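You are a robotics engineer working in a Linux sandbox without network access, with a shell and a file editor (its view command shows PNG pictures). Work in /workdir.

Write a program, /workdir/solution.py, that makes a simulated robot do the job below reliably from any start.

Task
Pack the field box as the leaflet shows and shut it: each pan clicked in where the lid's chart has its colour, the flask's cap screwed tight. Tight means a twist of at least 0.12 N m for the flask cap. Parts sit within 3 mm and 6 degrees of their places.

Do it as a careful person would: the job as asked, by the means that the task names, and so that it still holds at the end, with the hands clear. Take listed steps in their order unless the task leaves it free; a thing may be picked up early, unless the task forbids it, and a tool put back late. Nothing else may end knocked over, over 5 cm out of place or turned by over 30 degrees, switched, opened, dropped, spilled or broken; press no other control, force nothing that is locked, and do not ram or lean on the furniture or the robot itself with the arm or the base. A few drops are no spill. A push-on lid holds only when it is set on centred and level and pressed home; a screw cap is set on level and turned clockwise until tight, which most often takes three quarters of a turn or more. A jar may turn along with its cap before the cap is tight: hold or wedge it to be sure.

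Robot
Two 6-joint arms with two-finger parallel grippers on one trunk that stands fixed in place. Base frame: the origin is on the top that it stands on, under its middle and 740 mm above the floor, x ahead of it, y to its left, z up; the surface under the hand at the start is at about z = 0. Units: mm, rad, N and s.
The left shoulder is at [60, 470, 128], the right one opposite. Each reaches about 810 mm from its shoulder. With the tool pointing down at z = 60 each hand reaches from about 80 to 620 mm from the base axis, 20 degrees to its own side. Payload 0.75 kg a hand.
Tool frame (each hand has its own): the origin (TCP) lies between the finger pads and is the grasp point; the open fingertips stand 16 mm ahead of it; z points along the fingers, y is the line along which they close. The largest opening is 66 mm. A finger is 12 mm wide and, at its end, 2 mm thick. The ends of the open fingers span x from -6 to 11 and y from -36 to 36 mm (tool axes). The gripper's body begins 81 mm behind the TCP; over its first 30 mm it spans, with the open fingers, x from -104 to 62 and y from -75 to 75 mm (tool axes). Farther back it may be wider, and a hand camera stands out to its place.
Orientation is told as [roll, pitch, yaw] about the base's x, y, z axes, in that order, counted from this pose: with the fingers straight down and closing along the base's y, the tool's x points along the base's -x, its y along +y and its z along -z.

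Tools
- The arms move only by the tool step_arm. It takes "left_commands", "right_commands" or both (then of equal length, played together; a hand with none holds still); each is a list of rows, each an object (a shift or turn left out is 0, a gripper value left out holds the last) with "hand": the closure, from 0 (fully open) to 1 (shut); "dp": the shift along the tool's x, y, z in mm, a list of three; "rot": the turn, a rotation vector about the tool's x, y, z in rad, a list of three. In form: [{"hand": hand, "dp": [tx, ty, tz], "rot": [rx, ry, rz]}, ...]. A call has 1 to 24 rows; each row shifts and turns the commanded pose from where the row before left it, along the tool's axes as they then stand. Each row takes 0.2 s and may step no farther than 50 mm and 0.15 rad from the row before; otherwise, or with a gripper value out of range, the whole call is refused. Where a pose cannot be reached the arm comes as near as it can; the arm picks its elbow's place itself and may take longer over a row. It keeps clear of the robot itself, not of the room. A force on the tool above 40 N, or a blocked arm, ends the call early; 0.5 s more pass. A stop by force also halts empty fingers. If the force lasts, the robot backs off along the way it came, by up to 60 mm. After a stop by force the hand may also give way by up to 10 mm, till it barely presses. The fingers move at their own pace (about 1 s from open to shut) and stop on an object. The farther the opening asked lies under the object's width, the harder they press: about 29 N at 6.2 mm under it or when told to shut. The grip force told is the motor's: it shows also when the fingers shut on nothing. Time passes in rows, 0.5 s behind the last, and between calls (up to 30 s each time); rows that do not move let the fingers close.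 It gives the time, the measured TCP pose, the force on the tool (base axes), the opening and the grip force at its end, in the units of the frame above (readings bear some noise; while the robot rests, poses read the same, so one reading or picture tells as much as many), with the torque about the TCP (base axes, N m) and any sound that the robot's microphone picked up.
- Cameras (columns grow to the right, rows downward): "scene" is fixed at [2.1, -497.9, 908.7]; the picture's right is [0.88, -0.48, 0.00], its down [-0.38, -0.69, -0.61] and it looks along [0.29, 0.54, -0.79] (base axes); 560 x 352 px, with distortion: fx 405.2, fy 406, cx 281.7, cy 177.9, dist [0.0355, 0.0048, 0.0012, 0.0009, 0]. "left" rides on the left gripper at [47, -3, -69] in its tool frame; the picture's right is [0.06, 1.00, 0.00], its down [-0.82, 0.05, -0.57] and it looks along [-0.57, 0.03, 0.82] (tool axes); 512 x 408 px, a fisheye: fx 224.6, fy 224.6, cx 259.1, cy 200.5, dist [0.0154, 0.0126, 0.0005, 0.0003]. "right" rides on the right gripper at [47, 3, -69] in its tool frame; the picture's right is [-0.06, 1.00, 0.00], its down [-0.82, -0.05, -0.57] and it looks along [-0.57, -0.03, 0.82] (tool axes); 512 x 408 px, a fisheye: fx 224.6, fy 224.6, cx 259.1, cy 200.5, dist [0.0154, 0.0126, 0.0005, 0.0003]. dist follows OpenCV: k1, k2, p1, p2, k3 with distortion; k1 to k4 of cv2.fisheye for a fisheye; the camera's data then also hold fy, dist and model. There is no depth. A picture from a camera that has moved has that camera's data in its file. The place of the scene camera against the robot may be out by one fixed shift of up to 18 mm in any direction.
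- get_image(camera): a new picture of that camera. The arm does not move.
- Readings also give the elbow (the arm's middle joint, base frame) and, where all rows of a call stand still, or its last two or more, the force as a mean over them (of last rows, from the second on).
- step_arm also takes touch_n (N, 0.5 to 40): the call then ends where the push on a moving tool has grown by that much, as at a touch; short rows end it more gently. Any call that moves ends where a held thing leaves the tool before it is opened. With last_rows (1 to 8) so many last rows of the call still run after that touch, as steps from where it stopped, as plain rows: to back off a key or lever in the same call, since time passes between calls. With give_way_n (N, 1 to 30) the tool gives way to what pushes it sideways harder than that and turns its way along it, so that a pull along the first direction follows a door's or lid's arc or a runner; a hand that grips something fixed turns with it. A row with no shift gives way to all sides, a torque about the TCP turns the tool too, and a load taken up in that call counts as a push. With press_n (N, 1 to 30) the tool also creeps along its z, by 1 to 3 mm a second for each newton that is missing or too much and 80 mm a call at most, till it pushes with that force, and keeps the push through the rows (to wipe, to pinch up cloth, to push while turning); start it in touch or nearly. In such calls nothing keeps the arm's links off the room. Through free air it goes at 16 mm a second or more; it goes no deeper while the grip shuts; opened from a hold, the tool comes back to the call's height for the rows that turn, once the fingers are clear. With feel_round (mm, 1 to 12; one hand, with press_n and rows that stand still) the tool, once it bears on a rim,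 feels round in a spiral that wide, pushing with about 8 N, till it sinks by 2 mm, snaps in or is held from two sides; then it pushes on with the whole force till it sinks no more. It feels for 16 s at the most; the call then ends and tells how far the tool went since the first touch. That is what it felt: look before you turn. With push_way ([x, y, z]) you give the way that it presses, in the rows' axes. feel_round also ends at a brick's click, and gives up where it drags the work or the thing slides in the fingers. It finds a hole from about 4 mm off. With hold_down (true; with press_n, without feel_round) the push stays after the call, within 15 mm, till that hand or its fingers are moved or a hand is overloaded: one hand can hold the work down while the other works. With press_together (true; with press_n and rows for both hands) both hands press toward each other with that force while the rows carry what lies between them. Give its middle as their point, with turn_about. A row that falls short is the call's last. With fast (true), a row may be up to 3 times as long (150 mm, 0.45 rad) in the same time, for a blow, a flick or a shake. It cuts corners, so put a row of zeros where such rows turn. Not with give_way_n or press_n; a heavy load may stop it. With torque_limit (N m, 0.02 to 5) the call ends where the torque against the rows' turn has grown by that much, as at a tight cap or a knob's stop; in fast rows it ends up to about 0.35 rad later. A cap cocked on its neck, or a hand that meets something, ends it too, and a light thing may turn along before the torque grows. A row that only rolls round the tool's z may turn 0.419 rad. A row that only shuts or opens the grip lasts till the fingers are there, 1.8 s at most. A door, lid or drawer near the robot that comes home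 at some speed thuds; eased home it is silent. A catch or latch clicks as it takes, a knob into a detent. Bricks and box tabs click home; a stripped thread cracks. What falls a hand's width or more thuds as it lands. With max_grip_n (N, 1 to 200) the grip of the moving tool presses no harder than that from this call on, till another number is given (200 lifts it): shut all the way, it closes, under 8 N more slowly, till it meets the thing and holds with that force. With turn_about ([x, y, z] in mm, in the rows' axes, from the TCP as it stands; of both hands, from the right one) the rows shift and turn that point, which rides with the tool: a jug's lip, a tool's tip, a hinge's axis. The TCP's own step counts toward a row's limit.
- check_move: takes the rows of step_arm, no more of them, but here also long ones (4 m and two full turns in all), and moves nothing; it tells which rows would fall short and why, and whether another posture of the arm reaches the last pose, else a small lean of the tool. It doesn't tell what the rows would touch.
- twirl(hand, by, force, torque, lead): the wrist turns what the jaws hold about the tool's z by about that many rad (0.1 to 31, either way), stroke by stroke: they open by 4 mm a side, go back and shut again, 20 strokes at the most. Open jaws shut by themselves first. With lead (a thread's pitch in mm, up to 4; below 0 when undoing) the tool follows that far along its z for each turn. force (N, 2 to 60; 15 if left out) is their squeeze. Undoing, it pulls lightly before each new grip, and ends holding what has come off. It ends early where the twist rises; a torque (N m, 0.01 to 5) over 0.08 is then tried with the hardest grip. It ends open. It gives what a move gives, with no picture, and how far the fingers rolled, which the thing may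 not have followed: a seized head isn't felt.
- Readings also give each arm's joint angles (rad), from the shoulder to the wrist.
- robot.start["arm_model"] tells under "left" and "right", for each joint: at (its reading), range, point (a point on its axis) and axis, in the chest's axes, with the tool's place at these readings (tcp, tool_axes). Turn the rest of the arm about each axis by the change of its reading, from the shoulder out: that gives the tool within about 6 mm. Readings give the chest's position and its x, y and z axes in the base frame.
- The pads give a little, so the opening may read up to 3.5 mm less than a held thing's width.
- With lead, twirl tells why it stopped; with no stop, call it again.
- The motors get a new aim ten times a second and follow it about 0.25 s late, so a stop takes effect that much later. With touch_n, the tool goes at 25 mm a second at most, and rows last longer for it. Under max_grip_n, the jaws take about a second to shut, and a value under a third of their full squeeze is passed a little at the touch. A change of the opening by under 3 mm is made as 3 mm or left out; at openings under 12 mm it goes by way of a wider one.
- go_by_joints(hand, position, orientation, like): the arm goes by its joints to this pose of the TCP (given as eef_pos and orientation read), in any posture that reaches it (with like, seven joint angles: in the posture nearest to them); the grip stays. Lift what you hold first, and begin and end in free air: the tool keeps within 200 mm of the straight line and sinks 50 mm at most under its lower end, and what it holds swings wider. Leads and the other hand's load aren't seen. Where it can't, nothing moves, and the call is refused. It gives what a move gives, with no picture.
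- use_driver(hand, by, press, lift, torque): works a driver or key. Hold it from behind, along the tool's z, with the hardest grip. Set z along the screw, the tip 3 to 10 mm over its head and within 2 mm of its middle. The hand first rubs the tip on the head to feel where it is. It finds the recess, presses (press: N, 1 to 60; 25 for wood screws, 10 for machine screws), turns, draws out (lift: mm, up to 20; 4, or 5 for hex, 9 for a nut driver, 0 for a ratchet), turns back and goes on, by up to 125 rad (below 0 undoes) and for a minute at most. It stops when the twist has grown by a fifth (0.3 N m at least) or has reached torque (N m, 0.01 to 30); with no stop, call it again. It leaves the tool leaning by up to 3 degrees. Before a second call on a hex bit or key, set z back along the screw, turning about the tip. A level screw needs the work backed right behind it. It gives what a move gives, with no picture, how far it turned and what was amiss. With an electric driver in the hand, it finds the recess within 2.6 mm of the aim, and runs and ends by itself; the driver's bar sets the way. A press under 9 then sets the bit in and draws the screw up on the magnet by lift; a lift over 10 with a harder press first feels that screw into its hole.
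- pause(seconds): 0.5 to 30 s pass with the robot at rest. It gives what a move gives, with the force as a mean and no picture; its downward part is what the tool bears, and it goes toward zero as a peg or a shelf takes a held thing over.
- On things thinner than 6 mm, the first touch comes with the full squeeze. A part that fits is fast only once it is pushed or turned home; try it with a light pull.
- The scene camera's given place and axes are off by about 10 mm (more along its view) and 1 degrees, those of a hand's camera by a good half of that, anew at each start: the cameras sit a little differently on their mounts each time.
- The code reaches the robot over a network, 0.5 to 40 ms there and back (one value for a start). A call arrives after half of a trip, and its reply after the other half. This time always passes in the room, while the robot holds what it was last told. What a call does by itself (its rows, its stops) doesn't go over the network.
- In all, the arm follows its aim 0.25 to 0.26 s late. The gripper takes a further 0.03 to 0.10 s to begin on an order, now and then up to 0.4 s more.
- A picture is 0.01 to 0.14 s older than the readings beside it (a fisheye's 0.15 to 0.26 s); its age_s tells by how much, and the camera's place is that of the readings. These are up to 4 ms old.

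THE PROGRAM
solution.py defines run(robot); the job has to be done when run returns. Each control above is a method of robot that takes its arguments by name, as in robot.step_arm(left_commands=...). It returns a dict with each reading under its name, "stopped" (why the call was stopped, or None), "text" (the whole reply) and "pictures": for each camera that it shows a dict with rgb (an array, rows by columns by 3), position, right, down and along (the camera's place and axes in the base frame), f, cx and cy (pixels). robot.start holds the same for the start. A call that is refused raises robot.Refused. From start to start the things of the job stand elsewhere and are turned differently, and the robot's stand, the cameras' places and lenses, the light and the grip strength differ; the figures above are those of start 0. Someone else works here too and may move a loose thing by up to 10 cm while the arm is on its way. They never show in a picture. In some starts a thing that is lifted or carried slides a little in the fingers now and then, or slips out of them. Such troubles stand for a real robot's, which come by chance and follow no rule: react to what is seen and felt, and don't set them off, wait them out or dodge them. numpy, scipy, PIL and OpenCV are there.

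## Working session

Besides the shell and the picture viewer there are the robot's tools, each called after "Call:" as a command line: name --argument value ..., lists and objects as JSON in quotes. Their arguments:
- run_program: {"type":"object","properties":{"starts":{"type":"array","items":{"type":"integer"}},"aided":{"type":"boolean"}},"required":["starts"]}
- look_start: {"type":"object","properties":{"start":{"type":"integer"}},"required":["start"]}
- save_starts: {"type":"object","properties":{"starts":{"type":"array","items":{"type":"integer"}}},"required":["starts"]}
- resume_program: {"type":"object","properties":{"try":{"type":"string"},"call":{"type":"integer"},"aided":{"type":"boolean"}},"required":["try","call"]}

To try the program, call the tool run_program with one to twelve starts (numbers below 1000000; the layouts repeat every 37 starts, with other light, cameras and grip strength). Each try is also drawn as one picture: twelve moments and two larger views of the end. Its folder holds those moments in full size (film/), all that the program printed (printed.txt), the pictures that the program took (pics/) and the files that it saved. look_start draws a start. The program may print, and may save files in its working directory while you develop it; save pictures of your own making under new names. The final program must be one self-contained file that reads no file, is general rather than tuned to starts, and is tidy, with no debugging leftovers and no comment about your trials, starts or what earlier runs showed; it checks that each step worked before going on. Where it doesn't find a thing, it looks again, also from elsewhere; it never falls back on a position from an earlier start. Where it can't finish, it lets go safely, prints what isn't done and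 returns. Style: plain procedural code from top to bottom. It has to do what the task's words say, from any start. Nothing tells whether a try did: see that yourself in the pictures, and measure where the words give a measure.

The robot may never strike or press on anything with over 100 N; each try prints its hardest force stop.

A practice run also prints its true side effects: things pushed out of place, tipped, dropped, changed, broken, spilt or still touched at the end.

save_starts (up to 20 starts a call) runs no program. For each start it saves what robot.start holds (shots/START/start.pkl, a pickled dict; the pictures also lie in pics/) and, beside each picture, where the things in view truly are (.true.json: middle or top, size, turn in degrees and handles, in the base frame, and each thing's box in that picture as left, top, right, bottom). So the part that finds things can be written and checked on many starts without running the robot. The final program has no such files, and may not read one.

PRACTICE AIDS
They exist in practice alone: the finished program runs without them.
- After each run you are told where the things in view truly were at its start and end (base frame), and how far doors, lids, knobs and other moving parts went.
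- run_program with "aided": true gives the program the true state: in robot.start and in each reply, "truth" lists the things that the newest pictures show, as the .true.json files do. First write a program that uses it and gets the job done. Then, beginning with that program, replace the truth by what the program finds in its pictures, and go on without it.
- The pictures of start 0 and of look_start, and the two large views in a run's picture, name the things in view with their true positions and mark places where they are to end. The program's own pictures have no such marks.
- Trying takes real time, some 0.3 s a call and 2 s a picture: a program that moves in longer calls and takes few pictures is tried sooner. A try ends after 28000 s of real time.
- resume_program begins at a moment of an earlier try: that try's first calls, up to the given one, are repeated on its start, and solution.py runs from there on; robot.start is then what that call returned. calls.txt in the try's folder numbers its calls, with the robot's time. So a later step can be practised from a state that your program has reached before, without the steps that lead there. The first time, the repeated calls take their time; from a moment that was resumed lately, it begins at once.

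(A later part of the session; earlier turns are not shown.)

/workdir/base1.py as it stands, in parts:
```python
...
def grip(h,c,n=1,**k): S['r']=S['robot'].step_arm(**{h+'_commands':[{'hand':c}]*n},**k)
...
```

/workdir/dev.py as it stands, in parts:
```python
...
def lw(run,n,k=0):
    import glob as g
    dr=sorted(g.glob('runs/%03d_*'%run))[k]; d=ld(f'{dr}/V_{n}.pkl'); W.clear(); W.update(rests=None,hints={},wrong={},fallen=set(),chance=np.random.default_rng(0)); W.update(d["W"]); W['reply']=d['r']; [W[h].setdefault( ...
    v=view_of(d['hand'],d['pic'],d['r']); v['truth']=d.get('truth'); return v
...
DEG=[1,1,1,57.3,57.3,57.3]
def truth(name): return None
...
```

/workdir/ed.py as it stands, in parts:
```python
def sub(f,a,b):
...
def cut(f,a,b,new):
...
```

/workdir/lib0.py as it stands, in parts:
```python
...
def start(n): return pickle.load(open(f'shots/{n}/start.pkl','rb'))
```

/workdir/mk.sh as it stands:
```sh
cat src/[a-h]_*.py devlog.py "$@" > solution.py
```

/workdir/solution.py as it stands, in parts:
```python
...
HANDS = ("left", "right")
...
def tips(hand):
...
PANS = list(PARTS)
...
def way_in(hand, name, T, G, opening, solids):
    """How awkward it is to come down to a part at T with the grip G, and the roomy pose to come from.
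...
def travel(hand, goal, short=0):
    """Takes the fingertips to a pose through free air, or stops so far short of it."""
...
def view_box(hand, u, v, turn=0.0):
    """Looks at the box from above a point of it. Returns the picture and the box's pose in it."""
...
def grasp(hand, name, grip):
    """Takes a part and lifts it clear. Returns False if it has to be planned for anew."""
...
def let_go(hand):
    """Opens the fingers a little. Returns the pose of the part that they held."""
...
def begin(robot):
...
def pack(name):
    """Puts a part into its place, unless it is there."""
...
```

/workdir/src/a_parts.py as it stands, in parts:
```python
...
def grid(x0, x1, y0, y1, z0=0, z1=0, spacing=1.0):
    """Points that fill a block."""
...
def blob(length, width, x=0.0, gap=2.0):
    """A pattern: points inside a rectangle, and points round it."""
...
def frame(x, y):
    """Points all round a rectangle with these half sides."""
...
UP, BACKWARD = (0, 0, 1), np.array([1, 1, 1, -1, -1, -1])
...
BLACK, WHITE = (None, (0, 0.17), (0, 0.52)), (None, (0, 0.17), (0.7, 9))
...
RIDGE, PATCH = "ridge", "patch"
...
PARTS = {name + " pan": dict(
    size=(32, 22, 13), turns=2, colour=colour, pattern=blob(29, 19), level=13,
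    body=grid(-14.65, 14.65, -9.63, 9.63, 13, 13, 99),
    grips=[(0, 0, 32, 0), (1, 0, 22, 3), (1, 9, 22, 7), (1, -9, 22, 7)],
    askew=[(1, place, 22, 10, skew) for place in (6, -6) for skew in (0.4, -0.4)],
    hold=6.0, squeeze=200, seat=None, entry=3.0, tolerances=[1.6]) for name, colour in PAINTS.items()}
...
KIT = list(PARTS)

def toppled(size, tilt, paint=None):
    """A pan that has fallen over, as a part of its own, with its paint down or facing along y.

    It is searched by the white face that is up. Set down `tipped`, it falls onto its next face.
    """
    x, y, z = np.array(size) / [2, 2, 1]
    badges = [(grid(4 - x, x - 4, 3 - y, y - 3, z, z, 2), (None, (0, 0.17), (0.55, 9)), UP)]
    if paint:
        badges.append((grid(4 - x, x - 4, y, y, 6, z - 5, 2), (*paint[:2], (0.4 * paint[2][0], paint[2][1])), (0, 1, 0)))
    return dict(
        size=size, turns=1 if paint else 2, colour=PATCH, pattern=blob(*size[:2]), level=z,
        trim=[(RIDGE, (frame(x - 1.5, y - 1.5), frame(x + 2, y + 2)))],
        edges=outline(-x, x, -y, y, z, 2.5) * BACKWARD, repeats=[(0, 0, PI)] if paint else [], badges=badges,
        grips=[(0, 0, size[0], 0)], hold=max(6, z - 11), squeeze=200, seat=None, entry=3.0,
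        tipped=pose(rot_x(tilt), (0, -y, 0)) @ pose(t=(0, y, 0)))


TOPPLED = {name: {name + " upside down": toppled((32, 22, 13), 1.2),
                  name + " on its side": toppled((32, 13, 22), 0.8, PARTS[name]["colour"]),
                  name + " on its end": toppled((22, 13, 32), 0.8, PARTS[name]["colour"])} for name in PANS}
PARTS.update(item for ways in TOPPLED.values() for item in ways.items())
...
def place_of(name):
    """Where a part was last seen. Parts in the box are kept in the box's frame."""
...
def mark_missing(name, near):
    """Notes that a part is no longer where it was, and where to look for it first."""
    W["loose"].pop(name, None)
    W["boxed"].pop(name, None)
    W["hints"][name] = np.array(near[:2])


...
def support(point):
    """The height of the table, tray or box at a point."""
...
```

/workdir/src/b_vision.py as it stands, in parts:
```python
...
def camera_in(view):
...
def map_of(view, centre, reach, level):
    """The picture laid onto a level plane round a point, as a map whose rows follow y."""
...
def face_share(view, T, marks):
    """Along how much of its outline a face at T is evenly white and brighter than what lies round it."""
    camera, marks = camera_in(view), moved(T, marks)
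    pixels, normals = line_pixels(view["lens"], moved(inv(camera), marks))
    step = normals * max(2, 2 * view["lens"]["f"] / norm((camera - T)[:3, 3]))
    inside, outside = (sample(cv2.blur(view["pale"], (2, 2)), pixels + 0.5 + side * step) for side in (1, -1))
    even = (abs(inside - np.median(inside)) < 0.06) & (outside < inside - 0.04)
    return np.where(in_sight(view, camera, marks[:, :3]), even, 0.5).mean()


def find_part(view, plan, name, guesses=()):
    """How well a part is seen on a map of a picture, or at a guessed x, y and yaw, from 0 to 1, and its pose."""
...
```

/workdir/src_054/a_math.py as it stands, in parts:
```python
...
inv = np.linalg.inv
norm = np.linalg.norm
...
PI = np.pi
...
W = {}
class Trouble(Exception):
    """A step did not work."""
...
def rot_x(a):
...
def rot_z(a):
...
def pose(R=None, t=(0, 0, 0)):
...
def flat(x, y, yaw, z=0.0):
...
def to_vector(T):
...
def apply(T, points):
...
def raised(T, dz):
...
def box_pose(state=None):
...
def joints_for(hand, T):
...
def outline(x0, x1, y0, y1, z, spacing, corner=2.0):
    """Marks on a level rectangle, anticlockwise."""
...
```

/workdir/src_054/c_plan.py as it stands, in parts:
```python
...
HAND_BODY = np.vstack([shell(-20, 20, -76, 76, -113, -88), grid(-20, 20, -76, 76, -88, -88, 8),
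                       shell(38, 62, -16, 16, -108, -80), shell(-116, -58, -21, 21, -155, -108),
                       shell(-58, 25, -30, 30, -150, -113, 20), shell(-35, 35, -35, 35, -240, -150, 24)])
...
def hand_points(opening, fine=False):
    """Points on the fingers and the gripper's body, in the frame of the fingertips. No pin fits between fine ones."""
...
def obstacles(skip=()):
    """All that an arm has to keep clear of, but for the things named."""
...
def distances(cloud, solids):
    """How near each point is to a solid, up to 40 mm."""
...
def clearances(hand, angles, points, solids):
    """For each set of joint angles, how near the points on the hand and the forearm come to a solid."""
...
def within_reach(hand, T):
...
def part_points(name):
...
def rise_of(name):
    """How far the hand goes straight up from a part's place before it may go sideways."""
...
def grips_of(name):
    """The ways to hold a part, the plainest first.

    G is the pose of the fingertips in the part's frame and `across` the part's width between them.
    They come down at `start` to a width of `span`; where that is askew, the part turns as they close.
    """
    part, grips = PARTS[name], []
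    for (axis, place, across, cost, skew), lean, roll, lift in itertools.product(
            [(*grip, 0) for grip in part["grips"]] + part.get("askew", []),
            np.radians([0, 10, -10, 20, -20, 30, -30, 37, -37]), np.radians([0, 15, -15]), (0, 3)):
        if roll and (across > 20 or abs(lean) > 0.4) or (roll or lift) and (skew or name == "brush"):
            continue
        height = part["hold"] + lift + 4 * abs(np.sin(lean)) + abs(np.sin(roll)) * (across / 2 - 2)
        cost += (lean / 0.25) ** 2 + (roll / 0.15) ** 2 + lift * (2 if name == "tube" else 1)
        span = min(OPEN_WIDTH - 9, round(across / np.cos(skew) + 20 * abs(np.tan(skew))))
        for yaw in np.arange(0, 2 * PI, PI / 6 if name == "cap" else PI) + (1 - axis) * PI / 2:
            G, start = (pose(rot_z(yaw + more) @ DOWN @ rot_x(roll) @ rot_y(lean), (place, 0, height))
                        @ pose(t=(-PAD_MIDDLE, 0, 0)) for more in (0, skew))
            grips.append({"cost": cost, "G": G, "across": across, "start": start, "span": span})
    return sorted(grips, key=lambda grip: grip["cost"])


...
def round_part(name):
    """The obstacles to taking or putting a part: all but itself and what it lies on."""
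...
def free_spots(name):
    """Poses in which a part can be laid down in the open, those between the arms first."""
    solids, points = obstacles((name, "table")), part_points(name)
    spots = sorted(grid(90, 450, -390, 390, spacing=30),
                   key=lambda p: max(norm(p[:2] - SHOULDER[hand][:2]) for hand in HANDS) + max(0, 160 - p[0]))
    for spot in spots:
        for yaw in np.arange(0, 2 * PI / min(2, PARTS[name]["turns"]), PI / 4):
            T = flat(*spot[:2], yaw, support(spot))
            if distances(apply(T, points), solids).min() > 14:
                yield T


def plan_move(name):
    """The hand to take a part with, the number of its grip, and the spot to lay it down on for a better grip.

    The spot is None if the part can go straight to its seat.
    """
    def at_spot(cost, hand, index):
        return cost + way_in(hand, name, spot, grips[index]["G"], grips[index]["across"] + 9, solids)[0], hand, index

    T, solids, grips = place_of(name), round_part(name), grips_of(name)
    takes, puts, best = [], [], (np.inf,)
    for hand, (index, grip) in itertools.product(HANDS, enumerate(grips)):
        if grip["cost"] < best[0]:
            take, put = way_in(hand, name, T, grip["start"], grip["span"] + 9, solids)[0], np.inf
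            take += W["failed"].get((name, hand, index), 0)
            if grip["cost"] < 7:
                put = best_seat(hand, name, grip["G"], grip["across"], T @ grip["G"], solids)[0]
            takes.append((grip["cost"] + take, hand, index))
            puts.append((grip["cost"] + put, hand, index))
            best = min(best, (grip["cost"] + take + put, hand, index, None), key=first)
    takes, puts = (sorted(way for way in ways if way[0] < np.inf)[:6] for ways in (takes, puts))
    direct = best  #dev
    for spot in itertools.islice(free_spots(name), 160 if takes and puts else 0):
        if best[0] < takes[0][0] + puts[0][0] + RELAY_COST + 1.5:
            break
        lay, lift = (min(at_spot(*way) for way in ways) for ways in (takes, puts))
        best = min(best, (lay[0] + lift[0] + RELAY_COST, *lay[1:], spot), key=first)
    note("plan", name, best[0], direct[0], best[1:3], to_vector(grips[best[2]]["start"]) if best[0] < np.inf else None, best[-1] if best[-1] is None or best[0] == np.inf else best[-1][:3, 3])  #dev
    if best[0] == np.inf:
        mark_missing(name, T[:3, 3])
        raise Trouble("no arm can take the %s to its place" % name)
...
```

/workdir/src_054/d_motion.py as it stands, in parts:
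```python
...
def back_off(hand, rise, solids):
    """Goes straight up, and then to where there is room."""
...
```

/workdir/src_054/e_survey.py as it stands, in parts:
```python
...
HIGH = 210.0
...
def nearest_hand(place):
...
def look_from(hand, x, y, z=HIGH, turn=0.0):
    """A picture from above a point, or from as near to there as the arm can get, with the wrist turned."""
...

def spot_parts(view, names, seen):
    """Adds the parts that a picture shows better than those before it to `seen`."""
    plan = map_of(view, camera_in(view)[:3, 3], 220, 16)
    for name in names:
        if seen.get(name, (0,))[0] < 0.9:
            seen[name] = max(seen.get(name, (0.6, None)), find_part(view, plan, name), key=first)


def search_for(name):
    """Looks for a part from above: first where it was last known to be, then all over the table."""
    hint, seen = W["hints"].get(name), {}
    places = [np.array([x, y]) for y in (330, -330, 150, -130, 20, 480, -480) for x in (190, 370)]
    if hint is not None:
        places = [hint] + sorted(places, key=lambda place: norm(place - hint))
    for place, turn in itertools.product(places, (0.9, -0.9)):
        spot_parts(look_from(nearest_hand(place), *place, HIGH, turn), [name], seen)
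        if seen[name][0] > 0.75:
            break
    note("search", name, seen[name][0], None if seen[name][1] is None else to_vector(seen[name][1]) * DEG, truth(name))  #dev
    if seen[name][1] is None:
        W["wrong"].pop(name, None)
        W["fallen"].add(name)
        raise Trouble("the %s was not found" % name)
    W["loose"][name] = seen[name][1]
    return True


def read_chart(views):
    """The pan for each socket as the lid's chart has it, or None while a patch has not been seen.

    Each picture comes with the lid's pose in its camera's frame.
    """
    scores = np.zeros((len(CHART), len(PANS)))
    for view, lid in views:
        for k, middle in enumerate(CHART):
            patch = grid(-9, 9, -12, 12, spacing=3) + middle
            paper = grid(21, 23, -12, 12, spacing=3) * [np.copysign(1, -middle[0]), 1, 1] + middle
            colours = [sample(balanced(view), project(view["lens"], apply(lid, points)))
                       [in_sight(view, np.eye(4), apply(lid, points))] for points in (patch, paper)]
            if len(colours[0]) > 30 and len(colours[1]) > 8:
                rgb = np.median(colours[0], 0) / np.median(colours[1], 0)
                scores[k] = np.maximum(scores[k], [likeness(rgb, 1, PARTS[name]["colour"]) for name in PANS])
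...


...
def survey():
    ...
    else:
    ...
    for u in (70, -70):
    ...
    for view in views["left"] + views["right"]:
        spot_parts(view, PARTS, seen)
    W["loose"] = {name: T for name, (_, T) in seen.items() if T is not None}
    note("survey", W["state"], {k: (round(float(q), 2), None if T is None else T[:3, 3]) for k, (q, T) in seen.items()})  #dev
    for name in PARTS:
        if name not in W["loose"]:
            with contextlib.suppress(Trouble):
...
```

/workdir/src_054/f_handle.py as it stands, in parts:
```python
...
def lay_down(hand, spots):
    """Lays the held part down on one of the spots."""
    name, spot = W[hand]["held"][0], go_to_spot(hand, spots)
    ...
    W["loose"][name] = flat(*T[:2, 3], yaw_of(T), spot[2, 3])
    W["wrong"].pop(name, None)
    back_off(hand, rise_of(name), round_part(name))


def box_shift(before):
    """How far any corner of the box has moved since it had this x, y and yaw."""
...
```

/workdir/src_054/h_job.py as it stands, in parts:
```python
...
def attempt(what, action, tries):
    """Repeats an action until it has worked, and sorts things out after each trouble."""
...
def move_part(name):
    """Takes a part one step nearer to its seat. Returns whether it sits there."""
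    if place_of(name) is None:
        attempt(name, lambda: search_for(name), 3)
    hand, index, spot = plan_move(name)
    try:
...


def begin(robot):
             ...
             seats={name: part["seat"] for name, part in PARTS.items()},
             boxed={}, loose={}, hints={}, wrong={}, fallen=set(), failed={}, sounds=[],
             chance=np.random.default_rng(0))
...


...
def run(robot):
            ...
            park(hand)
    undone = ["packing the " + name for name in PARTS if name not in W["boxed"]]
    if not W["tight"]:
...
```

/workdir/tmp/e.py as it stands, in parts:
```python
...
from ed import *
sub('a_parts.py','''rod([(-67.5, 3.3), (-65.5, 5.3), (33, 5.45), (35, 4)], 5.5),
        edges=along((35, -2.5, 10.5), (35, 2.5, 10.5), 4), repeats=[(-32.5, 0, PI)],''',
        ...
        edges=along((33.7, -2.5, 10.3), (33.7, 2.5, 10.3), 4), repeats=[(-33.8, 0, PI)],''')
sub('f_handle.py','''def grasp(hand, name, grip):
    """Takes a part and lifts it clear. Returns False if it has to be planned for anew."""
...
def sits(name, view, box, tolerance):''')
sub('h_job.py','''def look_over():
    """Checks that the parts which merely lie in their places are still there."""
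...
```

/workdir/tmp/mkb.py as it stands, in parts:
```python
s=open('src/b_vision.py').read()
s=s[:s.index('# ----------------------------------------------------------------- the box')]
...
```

```bash
cd /workdir; cat > tmp/e1.py <<'E'
import sys; sys.path.insert(0,'.')
from ed import *
cut('a_parts.py','def toppled(','TOPPLED =','''def toppled(size, tilt, paint=None):
    """A pan that has fallen over, as a part of its own: with its paint down, or with this paint facing along y.

    It is searched by the white face that is up. Set down `tipped` onto an edge, it falls onto its next face.
    """
    x, y, z = np.array(size) / [2, 2, 1]
    part = dict(
        size=size, turns=2, colour=PATCH, pattern=blob(*size[:2]), level=z,
        trim=[(RIDGE, (frame(x - 1.5, y - 1.5), frame(x + 2, y + 2)))],
        edges=outline(-x, x, -y, y, z, 2.5) * BACKWARD, badges=[(grid(4 - x, x - 4, 3 - y, y - 3, z, z), WHITE, UP)],
        grips=[(0, 0, size[0], 0)], askew=[(0, 0, size[0], 0, PI)], hold=max(6, z - 11), squeeze=200,
        seat=None, entry=3.0, tipped=pose(rot_x(tilt), (0, -y, 0)) @ pose(t=(0, y, 0)))
    if paint:
        shaded = (*paint[:2], (0.4 * paint[2][0], paint[2][1]))
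        part["badges"].append((grid(4 - x, x - 4, y, y, 6, z - 5), shaded, (0, 1, 0)))
        part.update(turns=1, repeats=[(0, 0, PI)], askew=[])
    return part


''')
sub('a_parts.py','''    W["hints"][name] = np.array(near[:2])''','''    W["hint"] = np.array(near[:2])''')
sub('b_vision.py','(outside < inside - 0.04)','(outside < inside - 0.08)')
sub('c_plan.py','round(across / np.cos(skew) + 20','round(across / abs(np.cos(skew)) + 20')
sub('c_plan.py','''            grips.append({"cost": cost, "G": G, "across": across, "start": start, "span": span})
''','''            if "tipped" not in part or apply(part["tipped"] @ G, HAND_BODY)[:, 2].min() > 15:
                grips.append({"cost": cost, "G": G, "across": across, "start": start, "span": span})
''')
sub('c_plan.py','''            T = flat(*spot[:2], yaw, support(spot))
''','''            T = flat(*spot[:2], yaw, support(spot)) @ PARTS[name].get("tipped", np.eye(4))
''')
sub('c_plan.py','''    The spot is None if the part can go straight to its seat.
''','''    The spot is None if the part can go straight to its seat. A toppled pan has no seat, and only needs a spot.
''')
sub('c_plan.py','''            if grip["cost"] < 7:
''','''            if grip["cost"] < 7 and name in KIT:
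''')
sub('c_plan.py','''for ways in (takes, puts))
    direct''','''for ways in (takes, puts))
    puts = puts if name in KIT else takes
    direct''')
cut('e_survey.py','def spot_parts(','def read_chart(','''def spot_parts(view, names, seen):
    """Adds the parts that a picture shows better than those before it to `seen`."""
    for name in names:
        if seen.get(name, (0,))[0] < 0.9:
            plan = map_of(view, camera_in(view)[:3, 3], 220, max(16, PARTS[name]["level"] + 2))
            seen[name] = max(seen.get(name, (0.6, None)), find_part(view, plan, name), key=first)


def search_for(name):
    """Looks for a part from above: first where it was missed, then all over the table. It may have toppled."""
    names, seen = [name, *(TOPPLED.get(name, ()) if name in W["fallen"] else ())], {}
    places = [np.array([x, y]) for y in (330, -330, 150, -130, 20, 480, -480) for x in (190, 370)]
    if W["hint"] is not None:
        places = [W["hint"]] + sorted(places, key=lambda place: norm(place - W["hint"]))
    for place, turn in itertools.product(places, (0.9, -0.9)):
        spot_parts(look_from(nearest_hand(place), *place, HIGH, turn), names, seen)
        found = max(names, key=lambda way: seen[way][0])
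        if seen[found][0] > 0.75:
            break
    note("search", found, [round(float(q), 2) for q, _ in seen.values()], None if seen[found][1] is None else to_vector(seen[found][1]) * DEG, truth(name))  #dev
    if seen[found][1] is None:
        W["wrong"].clear()
        W["fallen"].add(name)
        raise Trouble("the %s was not found" % name)
    W["loose"][found] = seen[found][1]
    return True


''')
sub('e_survey.py','spot_parts(view, PARTS, seen)','spot_parts(view, KIT, seen)')
sub('e_survey.py','''    for name in PARTS:
        if name not in W["loose"]:''','''    for name in KIT:
        if name not in W["loose"]:''')
sub('f_handle.py','''    """Lays the held part down on one of the spots."""''','''    """Lays the held part down on one of the spots. A toppled pan falls onto another face there."""''')
sub('f_handle.py','''    W["wrong"].pop(name, None)
    back_off(hand, rise_of(name), round_part(name))
''','''    W["wrong"].pop(name, None)
    if name not in KIT:
        mark_missing(name, T[:3, 3])
    back_off(hand, rise_of(name), round_part(name))
''')
sub('h_job.py','''    if place_of(name) is None:
        attempt(name, lambda: search_for(name), 3)
''','''    ways = {name, *TOPPLED.get(name, ())}
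    if ways.isdisjoint(W["loose"]):
        attempt(name, lambda: search_for(name), 3)
    name = ways.intersection(W["loose"]).pop()
''')
sub('h_job.py','''hints={}, wrong={}, fallen=set(), failed={}''','''hint=None, wrong={}, fallen=PARTS.keys() - KIT, failed={}''')
sub('h_job.py','for name in PARTS if name not in W["boxed"]','for name in KIT if name not in W["boxed"]')
E
python3 tmp/e1.py; grep -n "hints\|in PARTS" src/*.py | cut -c1-160
sed -i 's/hints={}/hint=None/g; s/fallen=set()/fallen=PARTS.keys()-KIT/g' dev.py
sed -i 's/W.update(d\["W"\]);/W.update(d["W"]); W["fallen"]=set(W["fallen"])|(PARTS.keys()-KIT); W["seats"]={**{n:None for n in PARTS},**W["seats"]};/' dev.py
cat > tmp/tp4.py <<'E'
exec(open('dev.py').read())
import time
for n in TOPPLED['lemon pan']: print(n,len(grips_of(n)),[(round(g['cost'],1),round(float(np.degrees(np.arcsin(-g['G'][1,2])))),round(float(apply(PARTS[n]['tipped']@g['G'],HAND_BODY)[:,2].min()))) for g in grips_of(n)][:14])
def note(*a): pass
rng=np.random.default_rng(int(sys.argv[1]))
for run,k,n in ((54,1,17),(55,2,11),(54,3,15)):
    v=lw(run,n,k); W['left']['held']=None; W['loose'].pop('lemon pan',None)
    for i in range(14):
        name=list(TOPPLED['lemon pan'])[i%3 if i<12 else 0]
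        while 1:
            p=apply(box_pose(),[rng.uniform(-110,110),rng.uniform(-50,50),0]) if i%2 else np.array([rng.uniform(130,420),rng.uniform(-100,400),0])
            T=flat(*p[:2],rng.uniform(-PI,PI),support(p))
            if distances(apply(raised(T,3),part_points(name)),obstacles(['table','floor'])).min()>1: break
        W['loose'][name]=T; t0=time.time()
        try:
            h,ix,spot=plan_move(name); g=grips_of(name)[ix]
            r=(h,ix,'lean %.0f -> %.0f'%tuple(np.degrees(np.arccos(-X[2,2])) for X in (T@g['start'],spot@g['G'])),spot[:3,3])
        except Trouble as e: r='FAIL'
        print(run,name[10:],p[:2],support(p),apply(inv(box_pose()),p)[:2] if i%2 else '',r,'%.1fs'%(time.time()-t0)); W['loose'].pop(name,None)
E
python3 tmp/tp4.py 1
```

```text
src/b_vision.py:413:        if "body" in PARTS[name] and norm(T[:2, 3] - eye[:2]) < 2 * eye[2]:
src/h_job.py:58:             seats={name: part["seat"] for name, part in PARTS.items()},
lemon pan upside down 15 [(np.float64(1.9), 20, 22), (np.float64(1.9), 20, 22), (np.float64(4.4), 30, 39), (np.float64(4.4), 30, 23), (np.float64(4.4), 30, 39), (np.float64(4.4), 30, 23), (np.float64(4.9), 20, 23), (np.float64(6.7), 37, 51), (np.float64(6.7), 37, 42), (np.float64(6.7), 37, 51), (np.float64(6.7), 37, 42), (np.float64(7.4), 30, 40), (np.float64(7.4), 30, 24), (np.float64(9.7), 37, 52)]
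lemon pan on its side 18 [(np.float64(0.0), 0, 26), (np.float64(0.5), 10, 43), (np.float64(0.5), 10, 30), (np.float64(1.9), 20, 60), (np.float64(1.9), 20, 58), (np.float64(3.0), 0, 28), (np.float64(3.5), 10, 46), (np.float64(3.5), 10, 32), (np.float64(4.4), 30, 75), (np.float64(4.4), 30, 85), (np.float64(4.9), 20, 62), (np.float64(4.9), 20, 60), (np.float64(6.7), 37, 84), (np.float64(6.7), 37, 97)]
lemon pan on its end 20 [(np.float64(0.0), 0, 33), (np.float64(0.5), 10, 50), (np.float64(0.5), -10, 16), (np.float64(0.5), 10, 37), (np.float64(1.9), 20, 67), (np.float64(1.9), 20, 65), (np.float64(3.0), 0, 35), (np.float64(3.5), 10, 52), (np.float64(3.5), -10, 18), (np.float64(3.5), 10, 39), (np.float64(4.4), 30, 82), (np.float64(4.4), 30, 92), (np.float64(4.9), 20, 69), (np.float64(4.9), 20, 67)]
54 upside down [405.11  55.92] 0.0  ('left', 1, 'lean 20 -> 49', array([184.96, -85.04,  10.25])) 1.8s
54 on its side [299.04  12.43] 5.0 [72.09 -9.08] ('right', 0, 'lean 0 -> 46', array([180.  , -61.97,   4.66])) 0.6s
54 on its end [137.99 276.76] 0.0  ('left', 5, 'lean 20 -> 26', array([151.97, -60.  ,   4.66])) 0.7s
54 upside down [200.93  74.19] 5.0 [-37.46  28.84] ('right', 5, 'lean 30 -> 39', array([184.96, -64.96,  10.25])) 0.6s
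54 on its side [189.    31.16] 5.0  ('right', 0, 'lean 0 -> 46', array([180.  , -61.97,   4.66])) 0.8s
54 on its end [183.49  47.11] 5.0 [-48.31  -1.48] ('right', 3, 'lean 10 -> 36', array([180.  , -61.97,   4.66])) 0.8s
54 upside down [301.95  30.05] 5.0  ('right', 0, 'lean 20 -> 49', array([184.96, -64.96,  10.25])) 0.7s
54 on its side [233.16  38.19] 5.0 [2.09 1.09] ('right', 0, 'lean 0 -> 46', array([180.  , -61.97,   4.66])) 1.1s
54 on its end [185.48 -59.22] 0.0  ('right', 0, 'lean 0 -> 46', array([180.  , -61.97,   4.66])) 0.9s
54 upside down [316.83  56.27] 5.0 [79.48 37.65] ('right', 1, 'lean 20 -> 49', array([184.96, -64.96,  10.25])) 0.7s
54 on its side [209.47 -96.45] 0.0  ('right', 1, 'lean 10 -> 36', array([180.  , -61.97,   4.66])) 0.9s
54 on its end [285.6   59.33] 5.0 [48.38 33.56] ('right', 2, 'lean 10 -> 56', array([181.39, -61.39,   4.66])) 1.0s
54 upside down [192.41 219.67] 4.0  FAIL 0.1s
54 upside down [322.31 -19.55] 5.0 [102.01 -34.95] ('right', 1, 'lean 20 -> 49', array([184.96, -64.96,  10.25])) 0.7s
55 upside down [389.47 111.36] 0.0  ('left', 0, 'lean 20 -> 49', array([184.96, 124.96,  10.25])) 0.7s
55 on its side [145.2  -12.53] 5.0 [71.9  38.55] ('right', 2, 'lean 10 -> 36', array([390.  ,  -1.97,   4.66])) 0.7s
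55 on its end [201.21 284.26] 4.0  ('left', 0, 'lean 0 -> 46', array([390.  ,   1.97,   4.66])) 1.1s
55 upside down [158.57  68.66] 5.0 [ 72.88 -43.73] ('left', 1, 'lean 20 -> 49', array([184.96, 124.96,  10.25])) 1.1s
55 on its side [131.69  31.25] 5.0  ('right', 1, 'lean 10 -> 36', array([390.  ,  -1.97,   4.66])) 1.0s
55 on its end [305.77 -15.31] 5.0 [-86.7   13.32] ('right', 1, 'lean 10 -> 36', array([390.  ,  -1.97,   4.66])) 0.9s
55 upside down [418.88  21.61] 0.0  ('right', 1, 'lean 20 -> 49', array([390.  ,  22.99,  10.25])) 1.1s
55 on its side [319.4  20.4] 5.0 [-93.9  -24.22] ('right', 1, 'lean 10 -> 36', array([390.  ,  -1.97,   4.66])) 1.0s
55 on its end [252.07 232.49] 4.0  ('left', 0, 'lean 0 -> 46', array([390.  ,   1.97,   4.66])) 1.0s
55 upside down [252.86  12.81] 5.0 [-29.7   -5.16] ('left', 0, 'lean 20 -> 49', array([184.96, 124.96,  10.25])) 1.4s
55 on its side [161.82   1.62] 5.0  ('right', 1, 'lean 10 -> 36', array([390.  ,  -1.97,   4.66])) 0.9s
55 on its end [266.24  24.19] 5.0 [-40.89 -18.7 ] ('left', 3, 'lean 10 -> 36', array([390.  ,   1.97,   4.66])) 0.9s
55 upside down [329.99 150.18] 0.0  ('left', 0, 'lean 20 -> 49', array([184.96, 124.96,  10.25])) 0.8s
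55 upside down [230.23  40.74] 5.0 [ -2.54 -28.72] ('right', 6, 'lean 20 -> 49', array([390.  ,  22.99,  10.25])) 1.4s
54 upside down [276.76 292.54] 4.0  ('left', 0, 'lean 20 -> 49', array([187.01,  -0.  ,  10.25])) 0.4s
54 on its side [322.05  25.79] 5.0 [59.13  2.56] ('right', 2, 'lean 10 -> 36', array([180.  ,  -1.97,   4.66])) 0.5s
54 on its end [184.47  96.25] 0.0  ('left', 0, 'lean 0 -> 46', array([181.97,  -0.  ,   4.66])) 0.7s
54 upside down [310.72   8.2 ] 5.0 [ 75.07 -10.99] ('right', 0, 'lean 20 -> 49', array([180.  ,  -7.01,  10.25])) 0.4s
54 on its side [188.35 394.11] 0.0  FAIL 0.2s
54 on its end [321.64 116.51] 5.0 [-30.85  14.15] ('left', 3, 'lean 10 -> 36', array([181.97,  -0.  ,   4.66])) 0.6s
54 upside down [273.14 385.8 ] 4.0  ('left', 0, 'lean 20 -> 49', array([187.01,  -0.  ,  10.25])) 0.4s
54 on its side [313.24  29.18] 5.0 [54.61 -5.72] ('right', 0, 'lean 0 -> 46', array([180.  ,  -1.97,   4.66])) 0.6s
54 on its end [305.65 303.02] 4.0  ('left', 3, 'lean 10 -> 36', array([181.97,  -0.  ,   4.66])) 0.5s
54 upside down [333.55 117.45] 5.0 [-30.21  26.08] ('left', 0, 'lean 20 -> 49', array([187.01,  -0.  ,  10.25])) 1.4s
54 on its side [167.01  11.25] 0.0  ('right', 0, 'lean 0 -> 46', array([180.  ,  -1.97,   4.66])) 0.7s
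54 on its end [337.34 112.39] 5.0 [-24.69  29.17] ('left', 3, 'lean 10 -> 36', array([181.97,  -0.  ,   4.66])) 0.4s
54 upside down [151.81 381.43] 0.0  FAIL 0.0s
54 upside down [322.55  24.72] 5.0 [60.26  2.92] ('right', 1, 'lean 20 -> 49', array([180.  ,  -7.01,  10.25])) 0.5s
```

```bash
cd /workdir; cat > tmp/tp5.py <<'E'
exec(open('dev.py').read())
import collections
for k,n in ((0,16),(1,11)):
    v=lw(55,n,k); rng=np.random.default_rng(0); name='tangerine pan'; grips=grips_of(name); c=collections.Counter(); others=obstacles([name]); cl=[]
    for _ in range(3000):
        index=[40,43,48,76][rng.integers(4)]; hand='left'; ground=0
        p = np.array([rng.uniform(130, 420), rng.uniform(-380, 380), 0])
        if support(p) != ground: c['g']+=1; continue
        if distances(np.array([[p[0], p[1], 14]]), [s for s in others if s[0] not in ("table", "floor")])[0] < 36: c['d']+=1; continue
        R = rot_z(rng.uniform(0, 2 * PI)) @ rot_x(1.5 * rng.choice([-1, 1]))
        P = pose(R, p + [0, 0, ground + 20]) @ pose(t=(0, 0, -6.5)) @ grips[index]["G"]
        if not within_reach(hand, P) or not within_reach(hand, raised(P, 30)): c['r']+=1; continue
        cl.append(clearances(hand, [joints_for(hand, P), joints_for(hand, raised(P, 30))], hand_points(45), others).min())
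    print(c,np.sort(cl)[-8:])
E
python3 tmp/tp5.py
```

```text
Counter({'g': 1958, 'd': 907, 'r': 117}) [-0.21  0.96  4.85 12.07 13.54 14.15 14.76 15.61]
Counter({'g': 1965, 'd': 833, 'r': 134}) [ 8.53  8.75  8.75 15.04 15.45 15.61 15.82 15.82]
```

```bash
cd /workdir; cat > tmp/drops.py <<'E'

def drop(name, ground, theta, axis, height, rng):
    if place_of(name) is None: search_for(name)
    solids, grips, T = round_part(name), grips_of(name), place_of(name)
    takes = []
    for hand, (index, grip) in itertools.product(HANDS, enumerate(grips)):
        if grip["across"] == (32, 22)[axis] and np.allclose(grip["G"], grip["start"]) and abs(grip["G"][0, 3]) < 5 and grip["cost"] < 10:
            c = way_in(hand, name, T, grip["start"], grip["span"] + 9, solids)[0]
            if c < 4: takes.append((hand, index))
    others = obstacles([name])
    for _ in range(9000):
        if not takes: break
        hand, index = takes[rng.integers(len(takes))]
        p = np.array([rng.uniform(150, 400), rng.uniform(-150, 380), 0])
        if support(p) != ground: continue
        if distances(np.array([[p[0], p[1], 100]]), [s for s in others if s[0] in ("lid", "base")])[0] < 39: continue
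        R = rot_z(rng.uniform(0, 2 * PI)) @ (rot_x, rot_y)[axis](theta * rng.choice([-1, 1]))
        X = pose(R, p + [0, 0, ground + height]) @ pose(t=(0, 0, -6.5))
        P = X @ grips[index]["G"]
        if not within_reach(hand, P) or not within_reach(hand, raised(P, 10)): continue
        if clearances(hand, [joints_for(hand, P)], hand_points(45), others).min() < 20: continue
        if not grasp(hand, name, grips[index]):
            return False
        travel(hand, P)
        let_go(hand)
        W["fallen"].add(name); mark_missing(name, tips(hand)[:3, 3])
        note("dropped", name, ground, theta, axis, height, p)
        return True
    note("no drop", name)
    return True


def run(robot):
    begin(robot)
    rng = np.random.default_rng(int(abs(robot.start["left_eef_pos"][0]) * 10))
    attempt("s", survey, 3)
    for name in W["chart"]:
        note("=====", name)
        p = (rng.choice([0, 4, 5, 5]), rng.choice([0, 0.5, 0.9, 1.2]), int(rng.random() < 0.3), rng.choice([60, 90, 130, 190]))
        with contextlib.suppress(Defeat):
            attempt(name, lambda: drop(name, *p, rng), 3)
            pack(name)
    print([n for n in PANS if n not in W["boxed"]])
    view_box("left", 0, -30)
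E
sh mk.sh tmp/drops.py; python3 -c "import ast;ast.parse(open('solution.py').read())"
```

```text
(no output)
```

Call:
run_program --starts '[42]' --aided true

```text
start 42: the program ran to its end; ended at 9182 s after 2822 calls; force stops 0; side effects: none; picture: runs/056_start42/film.png
truly, at the start (base frame, mm): field box middle [230.0, 40.0, 16.0], turned -12.0 degrees; white gouache tube middle [384.0, 227.0, 12.0], turned -87.0 degrees; water flask middle [349.0, -197.0, 18.0], turned -101.0 degrees; pocket sponge middle [319.0, -344.0, 15.0], turned -96.0 degrees; pink eraser middle [384.0, 282.0, 12.0], turned 0.0 degrees; pocket brush middle [167.0, -237.0, 18.0], turned -101.0 degrees; mixing insert middle [241.0, -252.0, 10.0], turned -101.0 degrees; lemon pan middle [195.0, 295.0, 11.0], turned 127.0 degrees; tangerine pan middle [300.0, 282.0, 11.0], turned -86.0 degrees; vermilion pan middle [112.0, 316.0, 7.0], turned -9.0 degrees; opera pan middle [384.0, 338.0, 11.0], turned -96.0 degrees; mauve pan middle [300.0, 394.0, 11.0], turned -84.0 degrees; azure pan middle [300.0, 226.0, 11.0], turned -89.0 degrees; lagoon pan middle [216.0, 394.0, 11.0], turned -94.0 degrees; leaf green pan middle [300.0, 338.0, 11.0], turned -82.0 degrees; earth brown pan middle [384.0, 394.0, 11.0], turned -87.0 degrees
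truly, at the end (base frame, mm): 
ra pan was not found
opera pan: the opera pan on its end is not where it was
opera pan: the opera pan was not found
opera pan: the opera pan was not found
opera pan: the opera pan on its end is not where it was
opera pan: the opera pan on its end is not where it was
opera pan: the opera pan was not found
opera pan: the opera pan was not found
opera pan: the opera pan on its end is not where it was
opera pan: the opera pan was not found
opera pan: the opera pan on its end is not where it was
opera pan: the opera pan on its end is not where it was
opera pan: the opera pan was not found
opera pan: the opera pan on its end is not where it was
azure pan: no arm can take the azure pan on its end to its place
azure pan: no arm can take the azure pan on its end to its place
azure pan: no arm can take the azure pan on its end to its place
azure pan: no arm can take the azure pan on its end to its place
azure pan: no arm can take the azure pan on its end to its place
azure pan: no arm can take the azure pan on its end to its place
azure pan: no arm can take the azure pan on its end to its place
azure pan: no arm can take the azure pan on its end to its place
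azure pan: no arm can take the azure pan on its end to its place
azure pan: no arm can take the azure pan on its end to its place
azure pan: no arm can take the azure pan on its end to its place
earth brown pan: no arm can take the earth brown pan upside down to its place
earth brown pan: no arm can take the earth brown pan upside down to its place
earth brown pan: no arm can take the earth brown pan upside down to its place
earth brown pan: no arm can take the earth brown pan upside down to its place
earth brown pan: no arm can take the earth brown pan upside down to its place
earth brown pan: no arm can take the earth brown pan upside down to its place
earth brown pan: no arm can take the earth brown pan upside down to its place
earth brown pan: no arm can take the earth brown pan upside down to its place
earth brown pan: no arm can take the earth brown pan upside down to its place
earth brown pan: no arm can take the earth brown pan upside down to its place
earth brown pan: no arm can take the earth brown pan upside down to its place
earth brown pan: no arm can take the earth brown pan upside down to its place
earth brown pan: no arm can take the earth brown pan upside down to its place
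earth brown pan: no arm can take the earth brown pan upside down to its place
['opera pan', 'azure pan', 'earth brown pan']
```

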